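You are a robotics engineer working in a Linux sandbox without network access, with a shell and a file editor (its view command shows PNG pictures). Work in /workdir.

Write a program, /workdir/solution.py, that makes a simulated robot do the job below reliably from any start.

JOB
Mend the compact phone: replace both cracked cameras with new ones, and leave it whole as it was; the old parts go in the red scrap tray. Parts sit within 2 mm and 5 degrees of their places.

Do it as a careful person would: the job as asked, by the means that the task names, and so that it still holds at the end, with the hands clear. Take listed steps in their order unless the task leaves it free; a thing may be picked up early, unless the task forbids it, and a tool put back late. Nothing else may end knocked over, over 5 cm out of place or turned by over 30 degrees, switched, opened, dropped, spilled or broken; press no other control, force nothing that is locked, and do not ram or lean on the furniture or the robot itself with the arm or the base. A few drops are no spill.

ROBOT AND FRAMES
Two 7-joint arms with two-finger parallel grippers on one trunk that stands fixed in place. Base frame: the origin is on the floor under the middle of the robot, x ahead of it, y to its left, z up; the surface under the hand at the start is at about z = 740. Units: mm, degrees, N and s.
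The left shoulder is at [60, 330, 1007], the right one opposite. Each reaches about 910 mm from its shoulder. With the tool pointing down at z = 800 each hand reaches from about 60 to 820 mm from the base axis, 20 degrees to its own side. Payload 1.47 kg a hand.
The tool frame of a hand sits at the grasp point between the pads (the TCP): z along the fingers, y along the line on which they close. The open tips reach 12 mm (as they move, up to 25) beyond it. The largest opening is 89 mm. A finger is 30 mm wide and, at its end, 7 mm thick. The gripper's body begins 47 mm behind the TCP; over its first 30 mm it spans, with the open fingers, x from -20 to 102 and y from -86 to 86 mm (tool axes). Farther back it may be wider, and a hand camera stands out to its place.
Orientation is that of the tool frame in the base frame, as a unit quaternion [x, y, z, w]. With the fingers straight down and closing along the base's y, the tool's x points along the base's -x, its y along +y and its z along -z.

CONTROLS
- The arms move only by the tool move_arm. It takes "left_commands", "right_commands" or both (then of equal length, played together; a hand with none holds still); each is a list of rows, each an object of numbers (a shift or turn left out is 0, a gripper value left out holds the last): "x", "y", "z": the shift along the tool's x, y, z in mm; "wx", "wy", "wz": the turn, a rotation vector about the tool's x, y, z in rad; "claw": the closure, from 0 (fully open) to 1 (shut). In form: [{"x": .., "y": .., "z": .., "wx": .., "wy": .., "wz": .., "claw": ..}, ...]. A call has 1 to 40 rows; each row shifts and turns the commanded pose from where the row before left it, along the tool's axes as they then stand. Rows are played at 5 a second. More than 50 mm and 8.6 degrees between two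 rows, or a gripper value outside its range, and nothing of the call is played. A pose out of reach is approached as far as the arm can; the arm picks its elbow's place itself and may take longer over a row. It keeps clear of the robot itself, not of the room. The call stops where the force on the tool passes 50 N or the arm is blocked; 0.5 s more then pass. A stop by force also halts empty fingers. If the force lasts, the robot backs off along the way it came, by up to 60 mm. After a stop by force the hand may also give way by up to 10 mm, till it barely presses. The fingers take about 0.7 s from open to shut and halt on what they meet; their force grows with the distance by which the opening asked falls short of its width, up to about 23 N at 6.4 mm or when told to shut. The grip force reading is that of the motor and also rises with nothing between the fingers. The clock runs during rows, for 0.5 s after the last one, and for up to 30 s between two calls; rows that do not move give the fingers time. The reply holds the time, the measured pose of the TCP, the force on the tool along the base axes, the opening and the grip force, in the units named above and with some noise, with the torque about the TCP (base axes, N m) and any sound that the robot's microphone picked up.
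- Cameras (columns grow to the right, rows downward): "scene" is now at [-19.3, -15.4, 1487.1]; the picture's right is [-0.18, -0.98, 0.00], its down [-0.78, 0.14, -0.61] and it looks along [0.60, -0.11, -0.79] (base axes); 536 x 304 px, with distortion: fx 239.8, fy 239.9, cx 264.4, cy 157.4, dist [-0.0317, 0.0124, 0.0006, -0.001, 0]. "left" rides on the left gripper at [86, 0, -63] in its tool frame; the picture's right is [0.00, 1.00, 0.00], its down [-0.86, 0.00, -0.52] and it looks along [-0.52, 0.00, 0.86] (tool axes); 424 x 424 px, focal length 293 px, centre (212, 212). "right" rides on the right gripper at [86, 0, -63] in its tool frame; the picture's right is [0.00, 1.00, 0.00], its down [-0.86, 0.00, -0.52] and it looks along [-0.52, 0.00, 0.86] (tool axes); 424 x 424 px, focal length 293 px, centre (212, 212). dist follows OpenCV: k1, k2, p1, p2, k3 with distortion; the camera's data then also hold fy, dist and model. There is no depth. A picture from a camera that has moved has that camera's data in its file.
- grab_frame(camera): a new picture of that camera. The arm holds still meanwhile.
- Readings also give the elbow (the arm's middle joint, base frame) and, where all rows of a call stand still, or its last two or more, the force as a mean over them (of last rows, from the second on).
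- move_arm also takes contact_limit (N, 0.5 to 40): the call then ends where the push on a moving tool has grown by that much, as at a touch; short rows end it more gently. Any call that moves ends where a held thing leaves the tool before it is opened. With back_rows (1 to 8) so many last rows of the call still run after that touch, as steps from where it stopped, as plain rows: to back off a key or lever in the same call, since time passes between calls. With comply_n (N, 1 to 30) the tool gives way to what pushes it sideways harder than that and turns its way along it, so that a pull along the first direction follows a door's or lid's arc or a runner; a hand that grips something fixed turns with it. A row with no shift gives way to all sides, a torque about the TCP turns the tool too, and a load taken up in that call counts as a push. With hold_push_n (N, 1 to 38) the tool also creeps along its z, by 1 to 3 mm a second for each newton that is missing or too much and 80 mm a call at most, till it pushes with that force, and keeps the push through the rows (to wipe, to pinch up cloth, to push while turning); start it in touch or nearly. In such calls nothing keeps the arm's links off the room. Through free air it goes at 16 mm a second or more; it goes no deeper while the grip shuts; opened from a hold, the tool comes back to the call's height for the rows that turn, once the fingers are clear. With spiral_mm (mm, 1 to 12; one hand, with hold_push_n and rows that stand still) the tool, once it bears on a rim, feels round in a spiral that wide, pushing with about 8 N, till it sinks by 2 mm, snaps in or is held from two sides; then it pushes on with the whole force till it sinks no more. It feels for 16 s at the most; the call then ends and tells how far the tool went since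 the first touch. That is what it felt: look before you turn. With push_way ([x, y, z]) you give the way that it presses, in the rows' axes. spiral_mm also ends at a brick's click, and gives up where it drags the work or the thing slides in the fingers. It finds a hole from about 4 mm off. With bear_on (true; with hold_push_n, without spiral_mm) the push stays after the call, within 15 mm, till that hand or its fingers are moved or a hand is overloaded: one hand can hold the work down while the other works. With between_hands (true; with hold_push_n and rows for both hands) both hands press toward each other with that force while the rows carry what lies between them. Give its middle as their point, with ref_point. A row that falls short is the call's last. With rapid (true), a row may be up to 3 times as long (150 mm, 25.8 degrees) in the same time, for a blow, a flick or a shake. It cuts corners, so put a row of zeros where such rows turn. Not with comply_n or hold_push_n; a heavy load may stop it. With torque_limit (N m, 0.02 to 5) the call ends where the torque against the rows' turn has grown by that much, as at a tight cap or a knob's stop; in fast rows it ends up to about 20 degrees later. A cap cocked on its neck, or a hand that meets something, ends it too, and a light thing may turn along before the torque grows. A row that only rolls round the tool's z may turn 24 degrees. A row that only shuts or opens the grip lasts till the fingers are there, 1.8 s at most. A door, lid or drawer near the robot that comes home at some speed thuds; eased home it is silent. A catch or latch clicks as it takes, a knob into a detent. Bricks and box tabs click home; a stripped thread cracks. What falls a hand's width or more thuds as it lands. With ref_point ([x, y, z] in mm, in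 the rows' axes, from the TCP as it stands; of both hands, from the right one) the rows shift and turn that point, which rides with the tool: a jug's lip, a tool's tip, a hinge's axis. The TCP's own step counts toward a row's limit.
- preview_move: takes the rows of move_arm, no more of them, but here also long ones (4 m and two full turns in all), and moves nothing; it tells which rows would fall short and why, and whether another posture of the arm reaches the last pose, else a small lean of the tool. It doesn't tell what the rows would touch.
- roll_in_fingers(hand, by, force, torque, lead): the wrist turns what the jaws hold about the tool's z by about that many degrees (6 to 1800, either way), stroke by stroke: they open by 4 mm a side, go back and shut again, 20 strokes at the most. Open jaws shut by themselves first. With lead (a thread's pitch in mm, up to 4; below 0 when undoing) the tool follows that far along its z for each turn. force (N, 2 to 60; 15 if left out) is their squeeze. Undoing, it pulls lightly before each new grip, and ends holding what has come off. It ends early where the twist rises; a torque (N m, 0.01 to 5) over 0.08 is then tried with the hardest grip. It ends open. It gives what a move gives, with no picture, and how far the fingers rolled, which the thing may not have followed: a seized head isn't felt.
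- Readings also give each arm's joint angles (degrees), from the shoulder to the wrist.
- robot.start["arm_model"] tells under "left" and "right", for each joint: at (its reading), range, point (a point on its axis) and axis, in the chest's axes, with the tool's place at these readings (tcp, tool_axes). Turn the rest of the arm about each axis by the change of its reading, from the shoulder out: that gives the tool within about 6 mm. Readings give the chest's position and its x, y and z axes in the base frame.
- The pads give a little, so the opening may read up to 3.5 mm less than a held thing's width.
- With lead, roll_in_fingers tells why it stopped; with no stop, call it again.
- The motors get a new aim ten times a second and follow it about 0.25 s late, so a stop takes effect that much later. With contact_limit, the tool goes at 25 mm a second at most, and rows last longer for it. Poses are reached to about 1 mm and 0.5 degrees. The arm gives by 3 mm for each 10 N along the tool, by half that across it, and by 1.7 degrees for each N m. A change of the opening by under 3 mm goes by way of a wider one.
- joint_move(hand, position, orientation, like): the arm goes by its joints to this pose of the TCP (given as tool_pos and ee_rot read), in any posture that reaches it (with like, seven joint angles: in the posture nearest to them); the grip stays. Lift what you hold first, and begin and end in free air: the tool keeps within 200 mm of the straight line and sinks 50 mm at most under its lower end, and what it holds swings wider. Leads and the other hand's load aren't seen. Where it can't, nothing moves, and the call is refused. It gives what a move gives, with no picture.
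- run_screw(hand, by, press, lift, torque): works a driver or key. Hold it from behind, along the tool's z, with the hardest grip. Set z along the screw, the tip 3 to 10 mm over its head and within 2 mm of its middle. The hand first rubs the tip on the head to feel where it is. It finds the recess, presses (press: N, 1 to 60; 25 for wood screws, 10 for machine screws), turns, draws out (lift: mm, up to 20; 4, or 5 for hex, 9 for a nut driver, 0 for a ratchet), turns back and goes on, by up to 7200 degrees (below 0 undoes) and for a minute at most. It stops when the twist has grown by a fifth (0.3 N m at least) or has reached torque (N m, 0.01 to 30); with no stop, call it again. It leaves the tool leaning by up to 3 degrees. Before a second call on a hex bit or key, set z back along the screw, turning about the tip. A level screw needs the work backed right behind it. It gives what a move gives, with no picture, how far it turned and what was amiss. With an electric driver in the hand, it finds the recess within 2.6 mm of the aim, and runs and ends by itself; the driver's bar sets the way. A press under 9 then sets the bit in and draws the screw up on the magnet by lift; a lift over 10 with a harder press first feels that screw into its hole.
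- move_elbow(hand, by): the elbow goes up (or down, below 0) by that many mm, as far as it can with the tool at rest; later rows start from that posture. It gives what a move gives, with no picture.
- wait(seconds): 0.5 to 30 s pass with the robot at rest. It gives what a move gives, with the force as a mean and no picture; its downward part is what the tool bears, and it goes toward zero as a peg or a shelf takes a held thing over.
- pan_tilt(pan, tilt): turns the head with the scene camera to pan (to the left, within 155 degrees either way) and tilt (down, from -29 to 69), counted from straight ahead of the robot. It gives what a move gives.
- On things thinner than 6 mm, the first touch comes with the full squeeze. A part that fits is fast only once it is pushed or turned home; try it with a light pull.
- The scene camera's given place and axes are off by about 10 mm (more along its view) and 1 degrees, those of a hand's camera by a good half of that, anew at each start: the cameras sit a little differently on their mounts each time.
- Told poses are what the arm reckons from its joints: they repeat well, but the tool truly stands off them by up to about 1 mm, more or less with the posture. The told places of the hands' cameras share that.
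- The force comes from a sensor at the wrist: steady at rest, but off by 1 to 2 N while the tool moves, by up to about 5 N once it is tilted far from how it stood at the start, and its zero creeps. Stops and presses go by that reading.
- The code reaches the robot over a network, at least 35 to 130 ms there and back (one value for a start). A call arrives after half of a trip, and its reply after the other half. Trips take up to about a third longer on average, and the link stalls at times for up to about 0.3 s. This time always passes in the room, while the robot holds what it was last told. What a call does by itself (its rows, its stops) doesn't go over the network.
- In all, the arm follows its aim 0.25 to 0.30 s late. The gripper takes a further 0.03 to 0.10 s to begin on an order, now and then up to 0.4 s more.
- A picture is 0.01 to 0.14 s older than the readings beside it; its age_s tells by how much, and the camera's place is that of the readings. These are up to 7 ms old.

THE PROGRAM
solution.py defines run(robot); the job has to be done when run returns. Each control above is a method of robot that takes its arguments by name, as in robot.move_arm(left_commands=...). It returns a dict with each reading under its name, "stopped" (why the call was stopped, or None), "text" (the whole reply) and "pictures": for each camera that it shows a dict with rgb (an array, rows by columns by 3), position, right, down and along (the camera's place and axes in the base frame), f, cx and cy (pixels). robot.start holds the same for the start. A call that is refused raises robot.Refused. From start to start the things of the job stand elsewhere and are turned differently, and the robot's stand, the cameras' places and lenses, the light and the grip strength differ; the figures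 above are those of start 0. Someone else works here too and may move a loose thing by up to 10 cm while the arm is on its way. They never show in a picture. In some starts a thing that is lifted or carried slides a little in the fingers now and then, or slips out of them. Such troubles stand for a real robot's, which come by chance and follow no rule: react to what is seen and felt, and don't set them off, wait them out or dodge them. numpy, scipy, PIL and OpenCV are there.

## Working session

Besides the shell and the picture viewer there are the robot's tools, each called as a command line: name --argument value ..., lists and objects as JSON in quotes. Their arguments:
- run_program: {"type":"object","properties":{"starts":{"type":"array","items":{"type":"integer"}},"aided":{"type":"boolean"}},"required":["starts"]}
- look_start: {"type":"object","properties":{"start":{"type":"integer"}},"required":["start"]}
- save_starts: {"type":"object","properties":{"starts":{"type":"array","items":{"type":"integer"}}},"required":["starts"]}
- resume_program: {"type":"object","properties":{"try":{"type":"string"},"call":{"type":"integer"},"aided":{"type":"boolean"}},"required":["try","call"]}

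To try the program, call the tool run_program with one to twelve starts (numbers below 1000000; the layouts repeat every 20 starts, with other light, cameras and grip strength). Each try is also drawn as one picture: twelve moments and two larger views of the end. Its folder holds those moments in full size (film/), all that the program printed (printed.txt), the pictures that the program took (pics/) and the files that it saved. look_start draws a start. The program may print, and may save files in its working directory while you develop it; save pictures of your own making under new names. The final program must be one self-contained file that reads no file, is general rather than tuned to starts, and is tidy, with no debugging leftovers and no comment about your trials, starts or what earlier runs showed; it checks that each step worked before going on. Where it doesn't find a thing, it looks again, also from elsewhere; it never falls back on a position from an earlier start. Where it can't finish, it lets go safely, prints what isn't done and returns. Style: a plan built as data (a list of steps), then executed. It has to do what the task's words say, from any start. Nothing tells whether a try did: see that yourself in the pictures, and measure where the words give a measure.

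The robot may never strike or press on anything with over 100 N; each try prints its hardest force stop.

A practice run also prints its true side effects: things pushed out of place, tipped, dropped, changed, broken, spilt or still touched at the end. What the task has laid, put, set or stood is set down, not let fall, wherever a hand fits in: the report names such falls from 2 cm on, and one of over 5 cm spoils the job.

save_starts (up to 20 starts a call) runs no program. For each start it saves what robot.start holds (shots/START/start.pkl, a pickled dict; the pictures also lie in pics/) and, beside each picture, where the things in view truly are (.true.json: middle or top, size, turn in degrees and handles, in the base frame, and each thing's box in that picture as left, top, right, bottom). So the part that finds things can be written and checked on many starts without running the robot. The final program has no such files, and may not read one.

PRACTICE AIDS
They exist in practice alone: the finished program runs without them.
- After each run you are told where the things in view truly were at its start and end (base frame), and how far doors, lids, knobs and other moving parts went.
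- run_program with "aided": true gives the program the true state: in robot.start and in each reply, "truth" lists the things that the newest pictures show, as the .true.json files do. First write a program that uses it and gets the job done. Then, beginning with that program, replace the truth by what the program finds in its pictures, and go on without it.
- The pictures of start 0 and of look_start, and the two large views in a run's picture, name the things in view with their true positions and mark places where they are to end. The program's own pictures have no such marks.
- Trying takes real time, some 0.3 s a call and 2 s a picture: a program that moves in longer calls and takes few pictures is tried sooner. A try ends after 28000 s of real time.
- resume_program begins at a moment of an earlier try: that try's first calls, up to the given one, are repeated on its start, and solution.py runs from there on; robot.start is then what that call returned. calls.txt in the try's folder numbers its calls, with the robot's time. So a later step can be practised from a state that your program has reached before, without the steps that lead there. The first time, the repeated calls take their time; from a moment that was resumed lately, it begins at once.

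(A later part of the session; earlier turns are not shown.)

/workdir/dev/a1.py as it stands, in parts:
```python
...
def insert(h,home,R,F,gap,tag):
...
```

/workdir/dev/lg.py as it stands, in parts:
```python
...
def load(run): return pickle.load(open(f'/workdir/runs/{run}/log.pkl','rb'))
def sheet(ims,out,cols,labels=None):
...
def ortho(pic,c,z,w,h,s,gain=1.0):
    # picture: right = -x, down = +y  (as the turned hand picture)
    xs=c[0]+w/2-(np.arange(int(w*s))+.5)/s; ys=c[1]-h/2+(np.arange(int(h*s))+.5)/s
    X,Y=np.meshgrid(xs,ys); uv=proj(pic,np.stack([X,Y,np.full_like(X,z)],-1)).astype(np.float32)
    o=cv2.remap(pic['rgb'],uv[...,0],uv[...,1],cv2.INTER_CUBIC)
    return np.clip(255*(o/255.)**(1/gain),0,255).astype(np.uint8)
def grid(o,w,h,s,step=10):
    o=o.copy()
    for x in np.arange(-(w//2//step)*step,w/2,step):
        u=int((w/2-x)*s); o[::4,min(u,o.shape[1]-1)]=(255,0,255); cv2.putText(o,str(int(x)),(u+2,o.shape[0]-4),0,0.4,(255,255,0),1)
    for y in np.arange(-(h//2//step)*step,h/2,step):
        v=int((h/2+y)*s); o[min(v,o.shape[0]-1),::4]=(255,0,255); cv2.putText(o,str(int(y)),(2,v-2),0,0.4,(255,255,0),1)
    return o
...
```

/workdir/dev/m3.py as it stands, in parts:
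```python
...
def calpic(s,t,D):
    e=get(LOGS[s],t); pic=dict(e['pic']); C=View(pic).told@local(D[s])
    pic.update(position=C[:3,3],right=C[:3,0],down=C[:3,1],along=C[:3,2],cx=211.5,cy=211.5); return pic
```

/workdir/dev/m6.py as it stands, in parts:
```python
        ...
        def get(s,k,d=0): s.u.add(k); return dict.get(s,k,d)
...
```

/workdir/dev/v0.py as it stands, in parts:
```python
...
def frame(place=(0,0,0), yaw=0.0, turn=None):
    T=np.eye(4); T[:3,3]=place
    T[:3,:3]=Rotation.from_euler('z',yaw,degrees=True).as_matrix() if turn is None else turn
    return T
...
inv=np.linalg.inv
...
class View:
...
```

View /tmp/s.png

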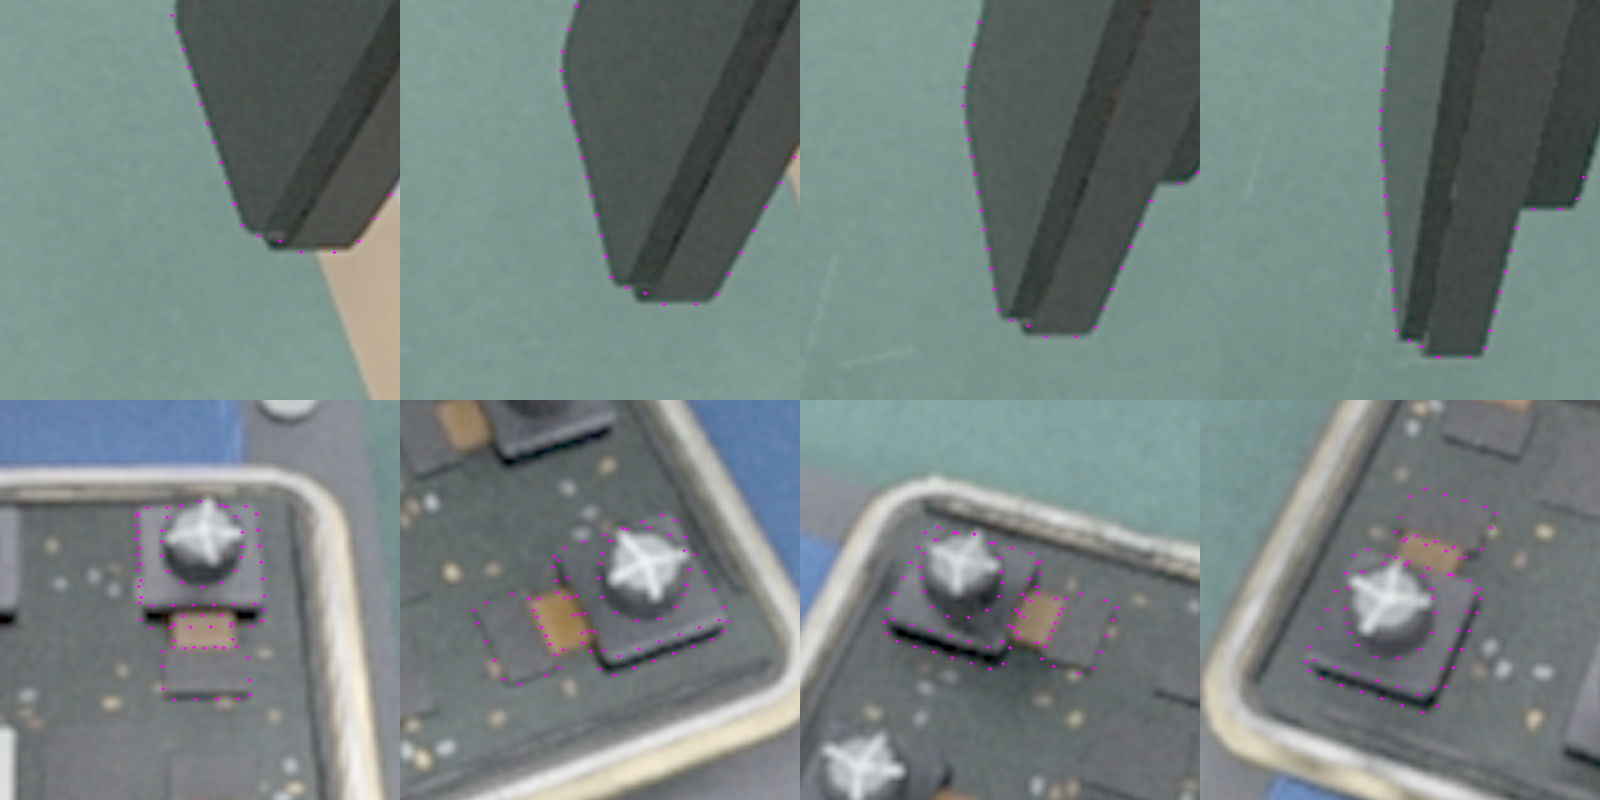

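```bash
cd /workdir/dev; python3 - <<'E'
from lg import *
import json
np.set_printoptions(suppress=True,precision=2,linewidth=200)
st=pickle.load(open('../shots/0/start.pkl','rb'))
for h in ('right','left'):
    m=st['arm_model'][h]; print(h,m['range'],m['at'],m['axis'][-1],m['tcp'])
print({k:v for k,v in st['pictures']['scene'].items() if k!='rgb'})
ims=[]
for s in range(20):
    st=pickle.load(open(f'../shots/{s}/start.pkl','rb'))
    print(s,st['right_tool_pos'],st['left_tool_pos'],st['head pan, tilt'],st['chest position'],end=' | ')
    if s in (1,3,7,12):
        for c in ('scene','right','left'):
            im=st['pictures'][c]['rgb']; ims.append(cv2.resize(im,(536,304)) if c=='scene' else cv2.resize(im,(304,304)))
sheet([np.hstack(ims[3*k:3*k+3]) for k in range(4)],'/tmp/s.png',1)
E
```

```text
right [[-175.0, 175.0], [-116.0, 118.0], [-175.0, 175.0], [-3.0, 181.0], [-175.0, 175.0], [-95.0, 178.0], [-175.0, 175.0]] [72.99, -46.4, -39.11, 122.6, -27.39, 95.82, -139.23] [0.001, -0.0005, -1.0] [371.9, -275.7, 88.2]
left [[-175.0, 175.0], [-116.0, 118.0], [-175.0, 175.0], [-3.0, 181.0], [-175.0, 175.0], [-95.0, 178.0], [-175.0, 175.0]] [49.46, -15.15, -10.8, 115.84, -2.82, 79.14, -140.49] [0.0014, -0.0004, 1.0] [381.3, 87.9, 60.4]
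{'position': array([ -19.3,  -15.4, 1487.1]), 'right': array([-0.18, -0.98,  0.  ]), 'down': array([-0.78,  0.14, -0.61]), 'along': array([ 0.6 , -0.11, -0.79]), 'f': 239.8, 'cx': 264.4, 'cy': 157.4, 'fy': 239.9, 'dist': array([-0.03,  0.01,  0.  , -0.  ,  0.  ]), 'model': 'radial', 'age_s': 0.051}
0 [371.8, -275.8, 1095.4] [381.3, 87.8, 1067.4] [-10.5, 52.3] [0.1, -0.0, 1006.9] | 1 [461.8, -313.5, 1017.3] [524.0, 97.4, 1016.6] [-10.8, 48.1] [0.1, 0.1, 1007.2] | 2 [381.4, -261.5, 1069.2] [371.2, 124.7, 1090.9] [1.5, 49.1] [0.1, 0.1, 1007.2] | 3 [435.8, -155.4, 1064.6] [431.1, 168.7, 1008.2] [7.8, 48.1] [-0.0, -0.1, 1007.1] | 4 [504.8, -253.7, 999.6] [380.5, 91.3, 1065.4] [-6.9, 48.0] [-0.1, 0.1, 1007.0] | 5 [405.0, -222.9, 1080.3] [431.8, 166.2, 1020.4] [-12.6, 38.9] [-0.0, 0.0, 1007.0] | 6 [413.3, -209.2, 1093.7] [440.8, 141.3, 987.6] [-4.1, 49.1] [0.2, -0.1, 1007.0] | 7 [409.1, -270.0, 1095.8] [462.5, 19.5, 992.5] [10.5, 37.0] [-0.1, 0.0, 1006.7] | 8 [401.9, -229.9, 1040.2] [445.0, 127.7, 1051.8] [1.2, 46.5] [-0.1, 0.1, 1006.9] | 9 [396.8, -238.1, 1070.0] [378.0, 104.5, 1066.9] [-0.9, 48.2] [-0.0, 0.0, 1007.0] | 10 [417.6, -198.1, 1085.8] [368.7, 131.2, 1079.6] [4.4, 47.2] [-0.1, 0.1, 1007.1] | 11 [382.0, -261.5, 1091.7] [379.6, 94.0, 1057.9] [-10.5, 49.6] [0.1, 0.0, 1007.2] | 12 [392.8, -244.6, 1075.7] [457.2, 71.0, 991.0] [2.2, 53.6] [-0.2, -0.1, 1007.1] | 13 [394.9, -240.5, 1086.8] [440.9, 140.8, 997.5] [7.3, 52.9] [0.1, -0.1, 1006.8] | 14 [382.7, -260.2, 1095.5] [389.1, 43.6, 1087.1] [-8.2, 49.0] [0.1, -0.1, 1007.0] | 15 [424.8, -391.5, 1012.2] [452.8, 93.5, 1042.6] [-4.1, 47.6] [0.1, 0.0, 1007.1] | 16 [414.4, -206.0, 1038.6] [446.3, 121.6, 989.2] [0.5, 46.1] [0.1, 0.1, 1007.1] | 17 [529.5, -336.6, 990.7] [443.3, 133.0, 993.9] [6.6, 49.1] [0.1, 0.1, 1007.0] | 18 [409.0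, -216.3, 1053.1] [366.9, 136.4, 1087.0] [-5.6, 50.0] [0.0, 0.1, 1007.0] | 19 [367.3, -281.4, 1095.2] [388.7, 49.2, 1050.5] [0.8, 49.7] [0.1, 0.2, 1007.1] | 
```

View /tmp/s.png

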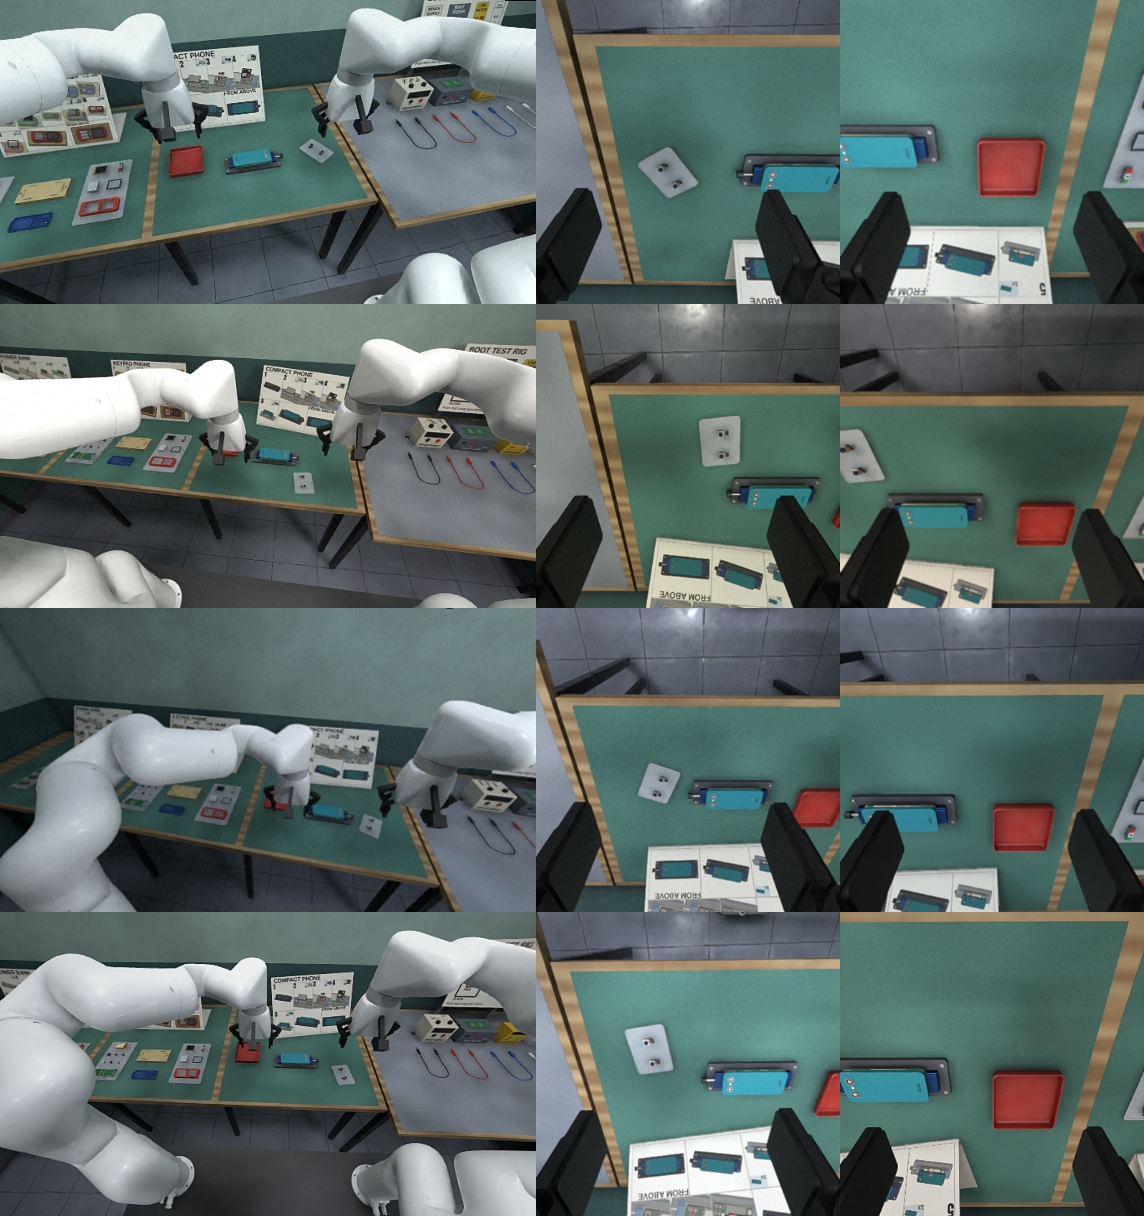

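```bash
cd /workdir/dev; python3 - <<'E'
from m6 import *
np.set_printoptions(precision=3)
for s in range(3):
    Dd=[]
    for e in LOGS[s]:
        V=View(e['pic']).told; T=frame(e['p'],turn=V[:3,:3]@MOUNT0[:3,:3].T)
        Dd.append(np.r_[(inv(T)@V)[:3,3],Rotation.from_matrix(T[:3,:3].T@e['R']).as_rotvec(degrees=True)])
    print(np.median(Dd,0),np.std(Dd,0))
p,D=pickle.load(open('/tmp/b4.pkl','rb')); p3,D3=pickle.load(open('/tmp/b3.pkl','rb')); D[3:]=D3[3:]
ims=[]
e=get(LOGS[0],'wide'); b=[o for o in e['truth'] if o['name']=='spares board'][0]; print(b)
F=[o for o in e['truth'] if o['name']=='fresh camera']; print(F)
pic=calpic(0,'fresh1',D); ims.append(grid(ortho(pic,b['centre'][:2],744,150,150,4),150,150,4))
pic=calpic(0,'fresh2',D); ims.append(grid(ortho(pic,b['centre'][:2],744,150,150,4),150,150,4))
e=get(LOGS[3],'old0_left'); b=[o for o in e['truth'] if o['name']=='red scrap tray'][0]; print(b)
ims.append(grid(ortho(calpic(3,'old0_left',D),b['centre'][:2],760,150,150,4),150,150,4))
for t,z in (('closed1',746),('closed2',746),('closed3',746)): ims.append(grid(ortho(calpic(0,t,D),PS[0],z,300,300,2),300,300,2,20))
sheet(ims,'/tmp/s.png',3)
E
```

```text
[ 85.381   0.204 -62.644  -0.033  -0.006   0.024] [0.647 0.512 0.145 0.053 0.059 0.048]
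[ 85.678   0.088 -62.709  -0.012  -0.026   0.003] [0.525 0.397 0.176 0.056 0.067 0.048]
[ 86.325  -0.97  -62.605   0.028  -0.006   0.018] [0.657 0.758 0.125 0.046 0.051 0.049]
{'name': 'spares board', 'centre': [512.0, -323.0, 745.0], 'size': [80.0, 110.0, 11.0], 'yaw': -81.0, 'tilt': 0, 'foot_top_z': [740.0, 751.0]}
[{'name': 'fresh camera', 'centre': [486.0, -322.0, 755.0], 'size': [22.0, 13.0, 9.0], 'yaw': -81.0, 'tilt': 0, 'foot_top_z': [751.0, 760.0]}, {'name': 'fresh camera', 'centre': [536.0, -315.0, 755.0], 'size': [22.0, 13.0, 9.0], 'yaw': -81.0, 'tilt': 0, 'foot_top_z': [751.0, 760.0]}]
{'name': 'red scrap tray', 'centre': [630.0, 185.0, 750.0], 'size': [120.0, 130.0, 20.0], 'yaw': -90.0, 'tilt': 0, 'foot_top_z': [740.0, 760.0]}
```

View /tmp/s.png

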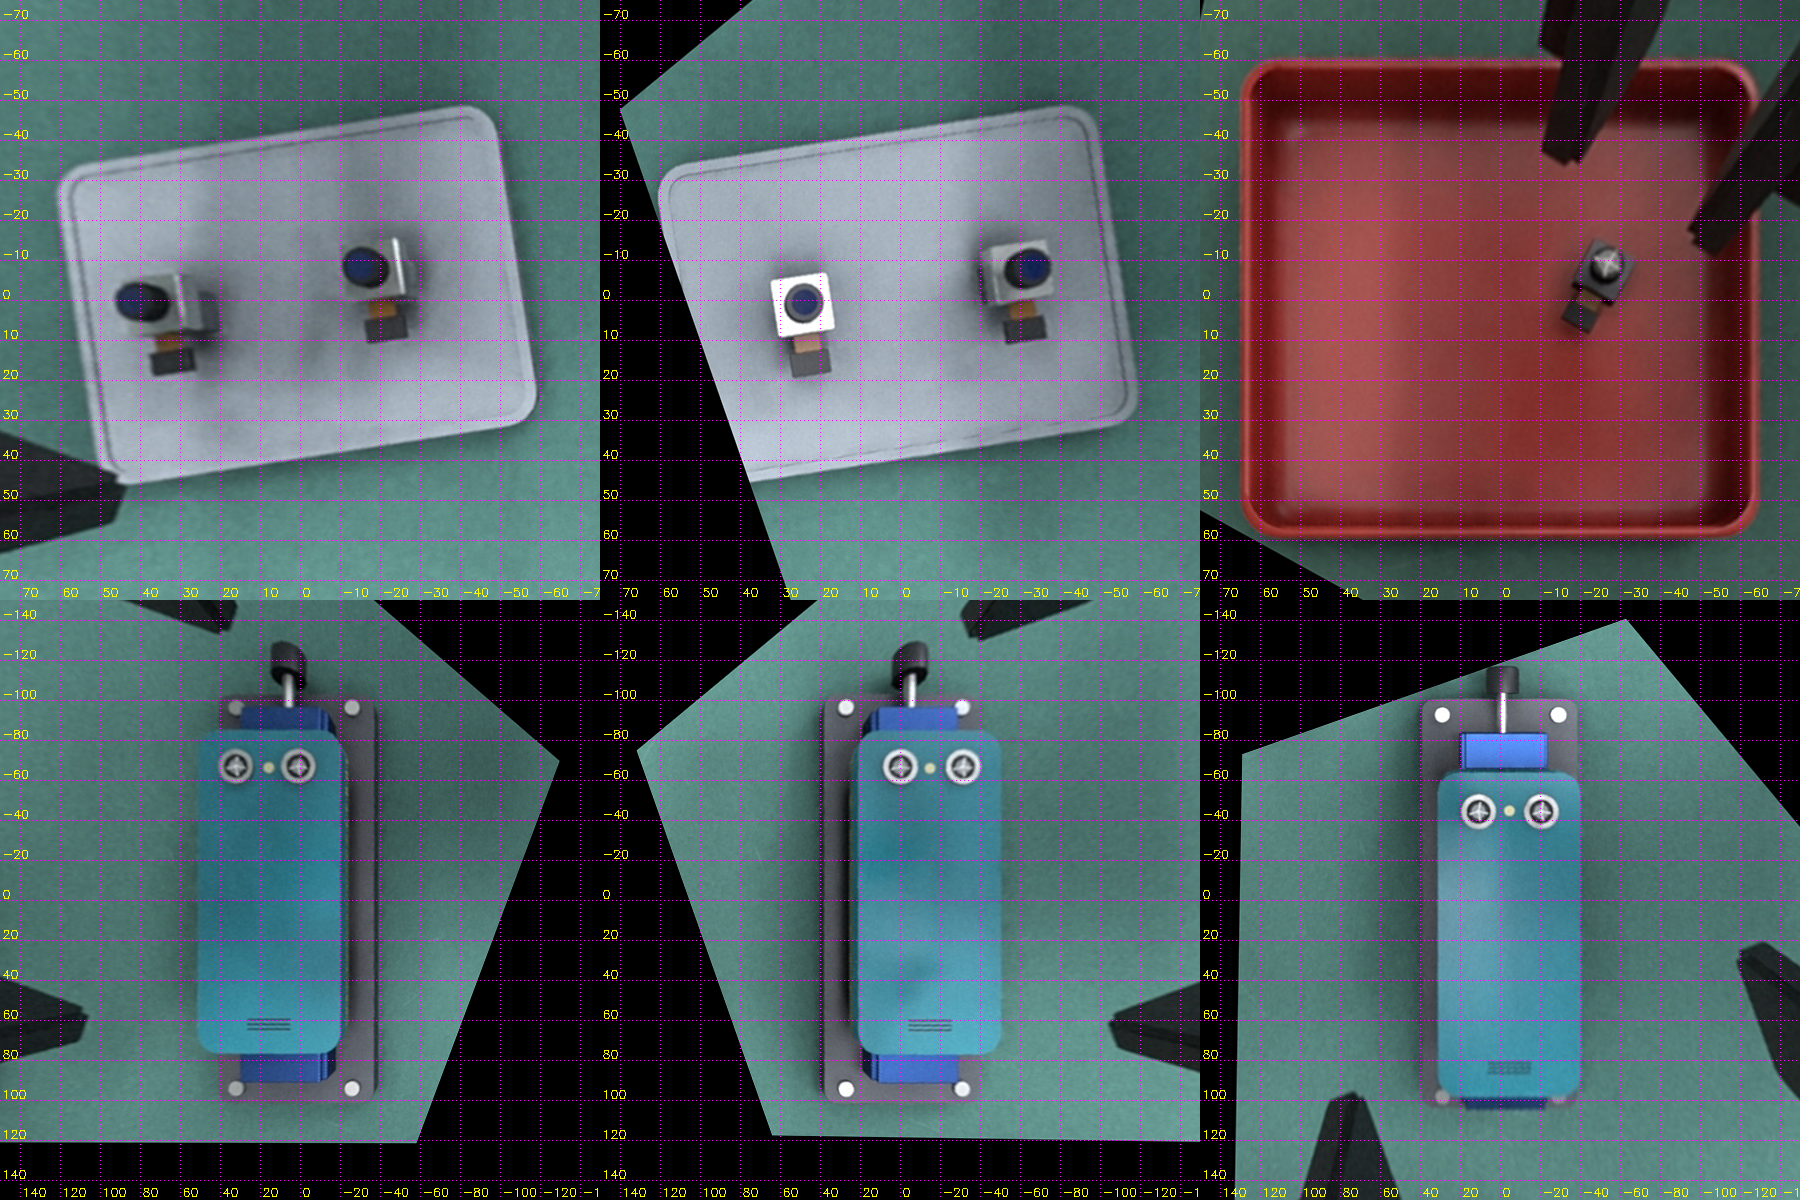

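```bash
cd /workdir/dev; python3 - <<'E'
from m6 import *
from scipy.optimize import lsq_linear
np.set_printoptions(precision=2)
for s in (0,2):
    A=[];b=[]
    for e in LOGS[s]:
        V=View(e['pic']).told; R=V[:3,:3]@MOUNT0[:3,:3].T
        A.append(np.c_[R,np.eye(3)[:,:2]]); b.append(V[:3,3]-e['p'])
    x=np.linalg.lstsq(np.vstack(A),np.concatenate(b),rcond=None)[0]; print(x)
    print([(e['tag'],(bb-a@x).round(1).tolist()) for e,a,bb in zip(LOGS[s],A,b)][:22])
E
```

```text
[ 86.16  -0.   -62.67   0.28  -0.9 ]
[('first', [0.3, -0.1, -0.1]), ('fing89', [-0.1, 0.1, -0.0]), ('fing72', [-0.1, -0.0, -0.0]), ('fing54', [-0.1, -0.0, -0.0]), ('fing28', [-0.1, -0.0, -0.0]), ('fing14', [-0.1, -0.0, -0.0]), ('fing0', [-0.1, -0.0, -0.0]), ('closed0', [-0.0, -0.1, 0.1]), ('closed1', [-0.2, 0.2, 0.2]), ('closed2', [-0.0, -0.1, 0.3]), ('closed3', [0.0, 0.0, 0.4]), ('closed4', [-0.3, 0.2, 0.0]), ('backmat0', [0.1, 0.0, -0.4]), ('backmat1', [-0.0, 0.0, -0.1]), ('backmat2', [-0.1, -0.1, 0.1]), ('backmat3', [0.1, 0.2, 0.1]), ('backmat4', [0.1, -0.0, -0.1]), ('ant0', [-0.1, -0.1, -0.1]), ('ant1', [0.1, 0.2, 0.0]), ('ant2', [0.0, 0.1, 0.1]), ('ant3', [0.0, -0.1, -0.0]), ('ant4', [0.2, -0.1, -0.2])]
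[ 86.13   0.01 -62.59  -1.11   0.32]
[('first', [0.2, -0.0, 0.0]), ('fing89', [0.0, -0.1, 0.1]), ('fing72', [0.0, -0.1, 0.1]), ('fing54', [0.0, -0.1, 0.1]), ('fing28', [0.0, -0.1, 0.1]), ('fing14', [0.0, -0.1, 0.1]), ('fing0', [0.0, -0.1, 0.1]), ('closed0', [0.1, 0.1, 0.2]), ('closed1', [-0.1, 0.1, 0.1]), ('closed2', [-0.0, 0.0, 0.1]), ('closed3', [-0.2, -0.3, -0.1]), ('closed4', [0.1, -0.0, -0.1]), ('backmat0', [-0.1, -0.0, -0.0]), ('backmat1', [0.0, 0.0, 0.2]), ('backmat2', [0.0, -0.1, -0.0]), ('backmat3', [0.0, -0.3, -0.1]), ('backmat4', [-0.0, -0.1, 0.2]), ('ant0', [-0.1, 0.1, 0.2]), ('ant1', [0.3, 0.0, 0.0]), ('ant2', [0.1, -0.1, -0.1]), ('ant3', [-0.0, 0.0, -0.0]), ('ant4', [-0.4, 0.2, -0.1])]
```

```bash
mkdir -p /workdir/src; cd /workdir/src; cat > s1_geometry.py <<'E'
"""Mend the compact phone: take off its covers, swap both cameras, close it again.

Everything is found in the pictures of the hand cameras: a drawing of each thing is
matched for a first guess, then its edges are fitted for the exact pose. Poses are
4 x 4 matrices in mm; angles are in degrees.
"""
from dataclasses import dataclass
from functools import lru_cache
from itertools import product

import cv2
import numpy as np
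from numpy.linalg import inv, norm
from scipy.spatial.transform import Rotation


# ---------------------------------------------------------------- poses

def rotation(vector):
    return Rotation.from_rotvec(np.radians(vector)).as_matrix()


def rotation_vector(turn):
    return np.degrees(Rotation.from_matrix(turn[:3, :3]).as_rotvec())


def frame(place=(0, 0, 0), yaw=0.0, turn=None):
    pose = np.eye(4)
    pose[:3, :3] = rotation([0, 0, yaw]) if turn is None else turn
    pose[:3, 3] = place
    return pose


def nudged(pose, change):
    """The pose shifted and turned about its own origin, along the outer axes."""
    return frame(pose[:3, 3] + change[:3], turn=rotation(change[3:6]) @ pose[:3, :3])


def apply(pose, points):
    return np.asarray(points, float) @ pose[:3, :3].T + pose[:3, 3]


def heading(vector):
    return np.degrees(np.arctan2(vector[1], vector[0]))


def wrapped(angle):
    return (angle + 180) % 360 - 180


def tilt(pose):
    return np.degrees(np.arccos(np.clip(pose[2, 2], -1, 1)))


def grid(*axes):
    return np.array(list(product(*axes)), float)


def span(reach, step):
    return np.arange(-int(reach / step), int(reach / step) + 1) * step


# ---------------------------------------------------------------- shapes

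def rect(x0, x1, y0, y1, radius=0.0):
    corners = np.array([(x1, y1), (x0, y1), (x0, y0), (x1, y0)], float)
    if not radius:
        return corners
    arc = np.linspace(0, np.pi / 2, 5 if radius > 3 else 2)
    return np.vstack([corner - radius * np.sign(corner - corners.mean(0))
                      + radius * np.c_[np.cos(arc + k * np.pi / 2), np.sin(arc + k * np.pi / 2)]
                      for k, corner in enumerate(corners)])


def disc(x, y, radius, corners=12):
    angle = (np.arange(corners) + 0.5) * 2 * np.pi / corners
    return [x, y] + radius * np.c_[np.cos(angle), np.sin(angle)]


class Solid:
    """An upright prism, or a flat mark where both heights are equal.

    against: the colour expected next to its edges, if that is known.
    edges: which are fitted: 'outline', 'all' (creases too), 'top' or None.
    """

    def __init__(self, outline, low, high, colour, against=None, edges='outline'):
        outline = np.asarray(outline, float)
        self.colour, self.edges, self.flat = np.array(colour, float), edges, low == high
        self.contrast = np.zeros(3)
        if against is not None:
            self.contrast = (self.colour - against) / norm(self.colour - against)
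        self.low, self.high = (np.c_[outline, np.full(len(outline), z)] for z in (low, high))
        side = np.roll(outline, -1, 0) - outline
        self.walls = np.c_[side[:, 1], -side[:, 0], 0 * side[:, 0]] / norm(side, axis=1)[:, None]
        self.normals = np.vstack([self.walls, [0, 0, 1], [0, 0, -1]])
        self.offsets = np.r_[(self.walls * self.low).sum(1), high, -low]

    def faces(self, eye):
        """Corners and shade of each face that is turned to the eye."""
        count = len(self.low)
        for i in np.flatnonzero(self.normals @ eye > self.offsets):
            j = (i + 1) % count
            if i == count or (i > count and not self.flat):
                yield (self.high if i == count else self.low), 1.0
            elif not self.flat:
                yield np.array([self.low[i], self.low[j], self.high[j], self.high[i]]), 0.75

    def hides(self, points, eye):
        outside = points @ self.normals.T - self.offsets + 0.05
        leaving = (eye - points) @ self.normals.T
        cross = -outside / np.where(np.abs(leaving) < 1e-9, 1e-9, leaving)
        enters = np.where(leaving < 0, cross, 0).max(1)
        return np.maximum(enters, 0.002) < np.where(leaving >= 0, cross, 1).min(1)


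class Model:
    """Solids, and points along their edges. Those of a `merged` one show only a common outline."""

    def __init__(self, solids, step=2.3, merged=False):
        self.solids, self.merged = solids, merged
        self.corners = np.vstack([np.vstack([solid.low, solid.high]) for solid in solids])
        up, rows = np.array([0.0, 0, 1]), []
        for k, solid in enumerate(solids):
            for i, wall in enumerate(solid.walls if solid.edges else []):
                j = (i + 1) % len(solid.low)
                lines = [(solid.high[i], solid.high[j], up, wall, solid.flat or solid.edges == 'all')]
                if not solid.flat and solid.edges != 'top':
                    lines += [(solid.low[i], solid.low[j], -up, wall, False),
                              (solid.low[j], solid.high[j], wall, solid.walls[j], False)]
                for a, b, first, second, crease in lines:
                    length = norm(b - a)
                    count = max(int(length / step + 0.4), int(length > 1))
                    out = wall if solid.flat else first + second
                    rows += [np.r_[a + (n + 0.5) / count * (b - a), (b - a) / length, out,
                                   first, second, solid.contrast, crease, k] for n in range(count)]
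        rows = np.array(rows)
        self.points, self.along, self.out, self.first, self.second, self.contrast = np.hsplit(rows[:, :18], 6)
        self.crease, self.owner = rows[:, 18] > 0, rows[:, 19]

    def seen(self, eye):
        """Indices of the edge points that can be seen from the eye."""
        first, second = (((eye - self.points) * face).sum(1) > 0 for face in (self.first, self.second))
        seen = np.where(self.crease, first, first != second) | (self.crease & second & (self.out[:, 2] != 0))
        tested = eye + 2 * (self.points + 0.1 * self.out - eye) if self.merged else self.points
        for k, solid in enumerate(self.solids):
            if not solid.flat:
                seen &= (self.owner == k) | ~solid.hides(tested, eye)
        return np.flatnonzero(seen)


E
cat > s2_models.py <<'E'
# ---------------------------------------------------------------- the things
# Each has its origin at its foot. In the phone, -y is the end with the cameras.

MAT, TEAL, RED, BLUE = (75, 120, 100), (50, 130, 145), (150, 48, 42), (40, 70, 140)
WHITE, SILVER, GREY, SLATE, BLACK = (215, 215, 200), (160, 160, 158), (115, 115, 115), (68, 68, 72), (32, 32, 32)
GOLD, ORANGE, LENS = (170, 135, 60), (135, 88, 45), (40, 45, 80)


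def mark(outline, height, colour, against=None, edges='outline'):
    return Solid(outline, height, height, colour, against, edges)


def back_cover(foot):
    top = foot + 7.7
    return ([Solid(rect(-30, 30, -68, 68, 9), foot, top, TEAL, edges='top'),
             mark(disc(0, -52.15, 2.2), top, WHITE, TEAL)]
            + [mark(disc(x, -52.1, 7.22, 16), top + 1.5, SILVER, TEAL) for x in (-13, 13)]
            + [mark(disc(x, -52.1, 4.9), top + 1.5, SLATE, edges=None) for x in (-13, 13)]
            + [mark(rect(-9, 9, y - 0.42, y + 0.42), top, BLACK, TEAL) for y in (53.7, 55.7, 57.7)])


def camera_module(body, lens, against):
    return Model([Solid(rect(-6.5, 6.5, -6.5, 6.5), 0, 4.2, body, edges='all'),
                  Solid(disc(0, 0, 4.35), 4.2, 8.15, BLACK, against),
                  mark(disc(0, 0, 3.0), 8.15, lens, edges=None),
                  Solid(rect(-3.05, 3.05, 6.3, 10.8), 1.9, 2.15, ORANGE, (89, 89, 89)),
                  Solid(rect(-4.5, 4.5, 10.6, 16.05), 0.9, 2.35, BLACK)], step=2.0)


BACK_COVER = Model(back_cover(0), step=2.7)
ANTENNA_COVER = Model([
    Solid(rect(-23, 23, -20.3, 19.7), 2.8, 4.3, BLACK, edges=None),
    mark(rect(-1.22, 1.22, -18.95, -4.5), 4.3, GOLD, BLACK),
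    mark(rect(-19.3, -0.78, -2.85, 15.65), 4.3, SILVER, BLACK),
    mark([(3.8, 15.65), (3.8, 13.22), (16.88, 13.22), (16.88, -2.85), (19.31, -2.85), (19.31, 15.65)],
         4.3, GOLD, BLACK)])
FRESH_CAMERA = camera_module(SILVER, LENS, SILVER)
CRACKED_CAMERA = camera_module(SLATE, SILVER, None)
JIG = ([Solid(rect(-39, 39, -100, 100, 4), 0, 8, SLATE, edges=None)]
       + [Solid(rect(-21, 21, y - 8, y + 8), 8, 22, BLUE, edges=None) for y in (-76, 76)])
SHUT_PHONE = Model(JIG + back_cover(26.0), step=2.7)
OPEN_PHONE = Model([mark(rect(-23.15, 23.15, -17.6, 44.85, 1.2), 30.6, GREY, BLACK),
                    mark(rect(-16.03, 16.03, -11.8, 39.2, 1.2), 30.6, WHITE, GREY)])
BOARD = Model([Solid(rect(-55, 55, -40, 40, 9), 0, 3.2, SILVER, MAT)], step=5)
TRAY = Model([Solid(rect(-65, 65, -60, 60, 10), 0, 20, RED, MAT)], step=5)

TABLE = 740.3
BOARD_TOP, POST_TOP, TRAY_FLOOR = 3.2, 10.7, 3.7
FULLY_OPEN = 89.0


def finger_reach(gap):
    """How far the fingertips stand out beyond the TCP."""
    return np.interp(gap, [0, 13, 20, 35, 50, 60, 70, 80, 89], [24.3, 24.7, 24.6, 24.0, 22.3, 20.5, 18.2, 15.1, 11.7])


@lru_cache(maxsize=None)
def fingers(gap):
    """Pads, their backs and the links behind them, in the tool frame."""
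    end = finger_reach(gap)
    blocks = [(-14.3, 13.4, 0, 2, 30, 1.2, 'outline'), (-14, 15.85, 2, 7, 30, 2.0, 'outline'),
              (-12, 8.7, 7, 13.4, 30, 11.9, 'outline'), (-20, 20, -1, 18, 45, 27, None),
              (-20, 20, -1, 70, 65, 42, None)]
    return Model([Solid(rect(x0, x1, *sorted(side * (gap / 2 + y) for y in (y0, y1))),
                        end - top, end - bottom, BLACK, GREY, edges)
                  for side in (-1, 1) for x0, x1, y0, y1, top, bottom, edges in blocks], merged=True)


E
cat > s3_vision.py <<'E'
# ---------------------------------------------------------------- seeing

MOUNT = frame([86.15, 0, -62.65], turn=rotation([0, -31.18, 0]) @ rotation([0, 0, 90]))


def sample(image, pixels, method=cv2.INTER_LINEAR):
    pixels = pixels.astype(np.float32)
    return cv2.remap(image, pixels[..., 0], pixels[..., 1], method)


def paint(image, corners, colour):
    cv2.fillPoly(image, [np.round(np.clip(corners, -3000, 3000) * 16).astype(np.int32)], colour, shift=4)


class View:
    """A picture of a hand camera, with the pose of the tool and the opening at that moment."""

    def __init__(self, picture, tool_place, gap, mount):
        self.rgb = np.asarray(picture['rgb'], np.float32)
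        self.focal, self.centre = picture['f'], np.array([picture['cx'], picture['cy']]) - 0.5
        axes = Rotation.from_matrix(np.array([picture[name] for name in ('right', 'down', 'along')]).T)
        self.tool = frame(tool_place, turn=axes.as_matrix() @ MOUNT[:3, :3].T)
        self.fingers = fingers(round(gap, 1))
        self.remount(mount)

    def remount(self, mount):
        self.mount, self.camera = mount, self.tool @ mount
        self.eye = self.camera[:3, 3]
        covered = np.zeros(self.rgb.shape[:2], np.uint8)
        for solid in self.fingers.solids:
            for corners, _ in solid.faces(mount[:3, 3]):
                paint(covered, self.pixels(apply(inv(mount), corners)), 1)
        self.clear = 1 - cv2.dilate(covered, np.ones((5, 5))).astype(np.float32)

    def pixels(self, points):
        """Where points given in the camera's frame lie in the picture."""
        return self.centre + self.focal * points[..., :2] / np.maximum(points[..., 2:], 1)

    def edge_normals(self, model, chosen, pose):
        points = model.points[chosen]
        pixels, ahead, outside = (self.pixels(apply(pose, points + 0.1 * way))
                                  for way in (0, model.along[chosen], model.out[chosen]))
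        normals = (ahead - pixels)[:, ::-1] * [1, -1]
        normals *= (np.sign(((outside - pixels) * normals).sum(1)) / (norm(normals, axis=1) + 1e-9))[:, None]
        return pixels, normals

    def plan(self, middle, height, half, scale):
        """The picture laid out on a level square (rows along x), and where that shows anything."""
        steps = span(half, 1 / scale)
        x, y = np.meshgrid(middle[0] + steps, middle[1] + steps, indexing='ij')
        pixels = self.pixels(apply(inv(self.camera), np.stack([x, y, 0 * x + height], -1)))
        shrink = self.focal / norm(self.eye - [middle[0], middle[1], height]) / scale
        image = sample(cv2.GaussianBlur(self.rgb, (0, 0), max(0.4 * shrink, 0.3)), pixels)
        return image, sample(self.clear, pixels) > 0.99


def find_edges(view, model, pose, reach):
    """For the model at a pose in the camera's frame: its points in view, and the edges next to them."""
    chosen = model.seen(inv(pose)[:3, 3])
    pixels, normals = view.edge_normals(model, chosen, pose)
    inside = ((pixels > reach + 2) & (pixels < np.array(view.clear.shape[::-1]) - reach - 3)).all(1)
    if inside.any() and model is not view.fingers:
        inside &= sample(view.clear, pixels[None])[0] > 0.99
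    chosen, pixels, normals = chosen[inside], pixels[inside], normals[inside]
    if not len(chosen):
        return chosen, pixels, normals, np.zeros(0)
    steps = span(reach + 1, 0.5)
    across = pixels[:, None] + steps[:, None] * normals[:, None]
    along = (normals[:, ::-1] * [1, -1])[:, None]
    profile = np.mean([sample(view.rgb, across + k * along, cv2.INTER_CUBIC) for k in (-1.2, 0, 1.2)], 0)
    strength = edge_strength(profile[:, :-2] - profile[:, 2:], model.contrast[chosen][:, None])
    before, middle, after, steps = strength[:, :-2], strength[:, 1:-1], strength[:, 2:], steps[2:-2]
    peaks = ((middle >= before) & (middle > after)) * middle
    best = np.arange(len(chosen)), np.argmax(peaks * np.exp(-(steps / reach) ** 2), 1)
    bend = np.minimum(before[best] - 2 * middle[best] + after[best], -1e-6)
    offset = steps[best[1]] + 0.25 * np.clip((before[best] - after[best]) / bend, -1, 1)
    return chosen, pixels + offset[:, None] * normals, normals, np.clip((peaks[best] - 3) / 10, 0, 1)


def edge_strength(step, contrast):
    return np.where(contrast.any(-1), (step * contrast).sum(-1), norm(step, axis=-1))


def adjust(scene, spread, reaches=(4, 3, 2, 1.5, 1.5)):
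    """scene(x) lists (view, model, pose in the camera's frame). Gives the x that fits the
    edges best, given its spread about zero, and for each item the share of edges that agree."""
    x, stiffness = np.zeros(len(spread)), np.asarray(spread, float) ** -2
    for reach in reaches:
        found = [find_edges(*item, reach) for item in scene(x)]
        trust = np.concatenate([edges[3] for edges in found])

        def misfit(values):
            return np.concatenate([((view.pixels(apply(pose, model.points[chosen])) - pixels) * normals).sum(1)
                                   for (view, model, pose), (chosen, pixels, normals, _) in zip(scene(values), found)])

        start = misfit(x)
        slope = np.array([misfit(x + 1e-3 * unit) - start for unit in np.eye(len(x))]).T * 1e3
        change = np.zeros(len(x))
        for width in np.array([1, 0.5, 0.3, 0.25]) * reach:
            left = start + slope @ change
            weight = 4 * trust / (1 + (left / width) ** 2) ** 2
            change -= np.linalg.solve(slope.T @ (slope * weight[:, None]) + np.diag(stiffness),
                                      slope.T @ (weight * left) + stiffness * (x + change))
        x = x + change
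    agreeing = np.split(trust * np.exp(-(misfit(x) / 0.85) ** 2), np.cumsum([len(edges[0]) for edges in found])[:-1])
    return x, [part.sum() / max(len(part), 25) for part in agreeing]


def fit(views, model, guess, spread, reaches=(4, 3, 2, 1.5, 1.5)):
    """The pose near the guess that fits these views, and the mean share of agreeing edges."""
    change, shares = adjust(lambda x: [(view, model, inv(view.camera) @ nudged(guess, x)) for view in views],
                            spread, reaches)
    return nudged(guess, change), float(np.mean(shares))


def outline_scores(view, model, poses):
    """How well the edges show at each of many similar poses, given in the camera's frame."""
    usual = poses[len(poses) // 2]
    chosen = model.seen(inv(usual)[:3, 3])
    _, normals = view.edge_normals(model, chosen, usual)
    pixels = view.pixels(np.einsum('kij,nj->kni', poses[:, :3, :3], model.points[chosen]) + poses[:, None, :3, 3])
    image = 60 * np.log(cv2.GaussianBlur(view.rgb, (0, 0), 1.0) + 20)
    step = sample(image, pixels - 1.8 * normals) - sample(image, pixels + 1.8 * normals)
    shown = 1 if model is view.fingers else sample(view.clear, pixels)
    return (np.tanh(edge_strength(step, model.contrast[chosen]) / 40) * shown).mean(1)


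def drawing(model, pose, eye, height, half, scale, ground):
    """The model as View.plan would show it, on a square about its origin."""
    size, local = len(span(half, 1 / scale)), apply(inv(pose), eye)
    image = np.full((3 * size, 3 * size, 3), ground, np.uint8)
    solids = model.solids
    if model in (FRESH_CAMERA, CRACKED_CAMERA):
        solids = sorted(solids, key=lambda solid: -norm((solid.low + solid.high).mean(0) / 2 - local))
    for solid in solids:
        for corners, shade in solid.faces(local):
            rays = apply(pose, corners) - eye
            level = eye + rays * (height - eye[2]) / rays[:, 2:] - pose[:3, 3]
            paint(image, level[:, 1::-1] * 3 * scale + (3 * size - 1) / 2, (solid.colour * shade).tolist())
    return cv2.GaussianBlur(cv2.resize(image, (size, size), interpolation=cv2.INTER_AREA).astype(np.float32),
                            (0, 0), 0.6)


def match(view, model, turns, middle, reach, floor):
    """Best likeness and pose for each of the turns, with the model lying on the floor
    height and its origin within reach of the middle."""
    radius = norm(model.corners[:, :2], axis=1).max()
    scale = min(1.5, 45 / radius)
    half = radius + 4 / scale
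    height = floor + 0.6 * np.ptp(model.corners[:, 2])
    image, shown = view.plan(middle, height, reach + half, scale)
    if shown.mean() < 0.1:
        return []
    ground = np.median(image[shown], axis=0)
    image[~shown] = ground
    image += np.random.default_rng(0).normal(0, 2, image.shape).astype(np.float32)
    found = []
    for turn in turns:
        pose = frame([middle[0], middle[1], floor - (model.corners @ turn[2]).min()], turn=turn)
        scores = cv2.matchTemplate(image, drawing(model, pose, view.eye, height, half, scale, ground),
                                   cv2.TM_CCOEFF_NORMED)
        best = np.unravel_index(scores.argmax(), scores.shape)
        pose[:2, 3] += (np.array(best) - (len(scores) - 1) / 2) / scale
        found.append((float(scores[best]), pose))
    return sorted(found, key=lambda item: -item[0])


def calibrate_fingers(views):
    """The camera's mount as the fingers in its pictures tell it."""
    shifts = grid(span(15, 1.0), span(15, 1.0), span(18, 3.0))
    poses = np.array([frame(-shift) @ inv(MOUNT) for shift in shifts])
    scores = sum(outline_scores(view, view.fingers, poses) for view in views)
    rough = MOUNT @ frame(shifts[scores.argmax()])
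    change, shares = adjust(lambda x: [(view, view.fingers, inv(nudged(rough, x))) for view in views],
                            [5, 5, 5, 0.4, 0.4, 0.4])
    return nudged(rough, change), min(shares)


def calibrate(views, mount, phone):
    """Mount and phone together, from the fingers and the shut phone in these views."""
    def scene(x):
        camera, items = nudged(mount, x[:6]), []
        for view, error in zip(views, x[12:].reshape(-1, 3)):
            items += [(view, view.fingers, inv(camera)),
                      (view, SHUT_PHONE, inv(frame(error) @ view.tool @ camera) @ nudged(phone, x[6:12]))]
        return items

    change, shares = adjust(scene, [5, 5, 5, 1, 1, 1, 5, 5, 3, 0.02, 0.02, 3] + [0.2] * 3 * len(views))
    return nudged(mount, change[:6]), nudged(phone, change[6:12]), min(shares)


E
cd /workdir/dev; cat > tv.py <<'E'
import sys,pickle,time; sys.path.insert(0,'/workdir/dev')
exec(''.join(open('/workdir/src/'+f).read() for f in ('s1_geometry.py','s2_models.py','s3_vision.py')))
from lg import load,get,sheet
np.set_printoptions(suppress=True,precision=2,linewidth=200)
def V(e,mount=MOUNT): return View(e['pic'],e['p'],e['gap'],mount)
def vec(T): return np.r_[T[:3,3],rotation_vector(T)]
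def overlay(view,items,c=None,rad=None,size=400,gain=1.4):
    items=[(m,inv(view.camera)@T) for m,T in items]
    if c is None:
        uv=np.vstack([view.pixels(apply(T,m.corners)) for m,T in items]) if items else np.array([[0,0],[424,424]]); lo,hi=np.clip(uv.min(0),0,424),np.clip(uv.max(0),0,424); c=(lo+hi)/2
        rad=rad or (hi-lo).max()/2+10
    s=size/2/rad
    M=np.array([[-s,0,(c[0]+rad)*s],[0,-s,(c[1]+rad)*s]],float)
    o=cv2.warpAffine(view.rgb*(0.7+0.3*view.clear[...,None]),M,(size,size),flags=cv2.INTER_CUBIC)
    o=np.clip(255*(np.clip(o,0,255)/255.)**(1/gain),0,255).astype(np.uint8)
    for m,T in items:
        uv=view.pixels(apply(T,m.points[m.seen(inv(T)[:3,3])]))@M[:,:2].T+M[:,2]
        for p in np.clip(uv,-999,9999): cv2.circle(o,tuple(int(round(v*8)) for v in p),8,(255,0,255),-1,cv2.LINE_AA,3)
    return o
def turns(step,full=360): return [rotation([0,0,a]) for a in range(0,full,step)]
E
cat > t1.py <<'E'
from tv import *
import json
print(MOUNT)
for s in range(20):
    st=pickle.load(open(f'../shots/{s}/start.pkl','rb')); out=[]
    for h in ('right','left'):
        v=View(st['pictures'][h],st[h+'_tool_pos'],st[h+'_finger_gap'],MOUNT)
        t=time.time(); m,q=calibrate_fingers([v]); v.remount(m)
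        tr=json.load(open(f'../shots/{s}/pics/000_{h}.true.json')); tr=tr['things'] if isinstance(tr,dict) else tr
        out.append('%s q%.2f'%(h[0],q))
        for nm,mod,tn in (('back cover',SHUT_PHONE,turns(10,180)),('spares board',BOARD,turns(10,180)),('red scrap tray',TRAY,turns(15,180))):
            r=match(v,mod,tn,[620,-50 if h=='right' else 50],350,TABLE); sc,T=r[0]
            T2,q=fit([v],mod,T,[5,5,1,.1,.1,5])
            o=[o for o in tr if o['name']==nm]
            out.append('%.2f/%.2f/%s'%(sc,q,'%3.0f'%norm(T2[:2,3]-o[0]['centre'][:2]) if o else ' --'))
    print(s,*out,'%.1fs'%(time.time()-t))
E
ls ../shots/0/pics; python3 t1.py
```

```text
000_left.json
000_left.png
000_left.true.json
000_right.json
000_right.png
000_right.true.json
000_scene.json
000_scene.png
000_scene.true.json
[[  0.    -0.86  -0.52  86.15]
 [  1.     0.     0.     0.  ]
 [  0.    -0.52   0.86 -62.65]
 [  0.     0.     0.     1.  ]]
0 r q0.92 0.83/0.78/  2 0.89/0.94/  2 0.34/0.04/424 l q0.88 0.80/0.73/  4 0.69/0.23/344 0.88/0.60/  3 3.4s
1 r q0.93 0.82/0.75/  3 0.83/0.96/  0 0.30/0.02/432 l q0.86 0.66/0.57/  4 0.67/0.40/400 0.85/0.63/  3 3.9s
2 r q0.90 0.73/0.82/  2 0.87/0.93/  2 0.40/0.08/ -- l q0.93 0.70/0.70/  2 0.73/0.51/397 0.91/0.61/ -- 3.3s
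3 r q0.92 0.64/0.74/  2 0.86/0.94/  2 0.30/0.25/426 l q0.84 0.69/0.61/ 11 0.70/0.55/436 0.89/0.47/  7 3.5s
4 r q0.92 0.65/0.99/  1 0.82/0.95/  2 0.29/0.09/171 l q0.91 0.71/0.81/  4 0.66/0.57/357 0.88/0.78/  7 3.1s
5 r q0.90 0.72/0.77/  2 0.85/0.94/  1 0.55/0.23/ 29 l q0.92 0.72/0.78/  3 0.66/0.53/543 0.82/0.65/  1 3.4s
6 r q0.86 0.73/0.79/  5 0.86/0.95/  4 0.46/0.11/ 26 l q0.93 0.56/0.78/  2 0.69/0.38/360 0.75/0.69/  5 3.2s
7 r q0.91 0.82/0.74/  6 0.87/0.89/  4 0.77/0.63/  3 l q0.90 0.61/0.43/  7 0.71/0.54/423 0.90/0.67/  4 3.1s
8 r q0.92 0.72/0.96/  2 0.83/0.95/  4 0.40/0.01/ 49 l q0.92 0.73/0.77/  4 0.78/0.49/299 0.88/0.63/  1 3.0s
9 r q0.87 0.70/0.20/255 0.65/0.97/  2 0.48/0.08/ -- l q0.92 0.57/0.68/  1 0.69/0.51/361 0.81/0.63/ -- 3.2s
10 r q0.93 0.72/0.82/  3 0.83/0.96/  2 0.37/0.06/ -- l q0.92 0.74/0.79/  3 0.82/0.91/  5 0.83/0.73/ -- 2.9s
11 r q0.90 0.58/0.74/  6 0.88/0.95/  3 0.37/0.27/427 l q0.91 0.68/0.71/  2 0.69/0.57/410 0.86/0.74/  7 3.5s
12 r q0.91 0.69/0.76/  1 0.83/0.97/  1 0.49/0.07/ 47 l q0.91 0.75/0.59/  3 0.68/0.52/395 0.87/0.66/  2 3.3s
13 r q0.90 0.62/0.24/276 0.87/0.94/  1 0.38/0.00/488 l q0.91 0.62/0.81/  0 0.64/0.61/314 0.82/0.65/  2 3.3s
14 r q0.92 0.79/0.81/  1 0.84/0.96/  2 0.63/0.31/  4 l q0.84 0.73/0.84/  4 0.74/0.37/249 0.88/0.77/  8 3.5s
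15 r q0.93 0.73/0.81/  2 0.82/0.90/  1 0.34/0.02/463 l q0.87 0.72/0.58/  1 0.72/0.52/517 0.87/0.65/  3 3.4s
16 r q0.86 0.64/0.90/  1 0.83/0.96/  2 0.38/0.03/410 l q0.93 0.55/0.73/  3 0.67/0.56/313 0.83/0.75/  6 3.3s
17 r q0.93 0.41/0.96/  2 0.85/0.91/  1 0.26/0.02/555 l q0.93 0.43/0.08/ 64 0.76/0.55/352 0.89/0.68/  4 3.6s
18 r q0.85 0.73/0.74/  2 0.82/0.90/  0 0.34/0.06/ 98 l q0.92 0.66/0.80/  3 0.67/0.50/354 0.76/0.72/  4 3.3s
19 r q0.92 0.74/0.92/  5 0.81/0.97/  6 0.47/0.08/ 36 l q0.91 0.77/0.82/  2 0.70/0.27/257 0.84/0.66/  4 3.5s
```

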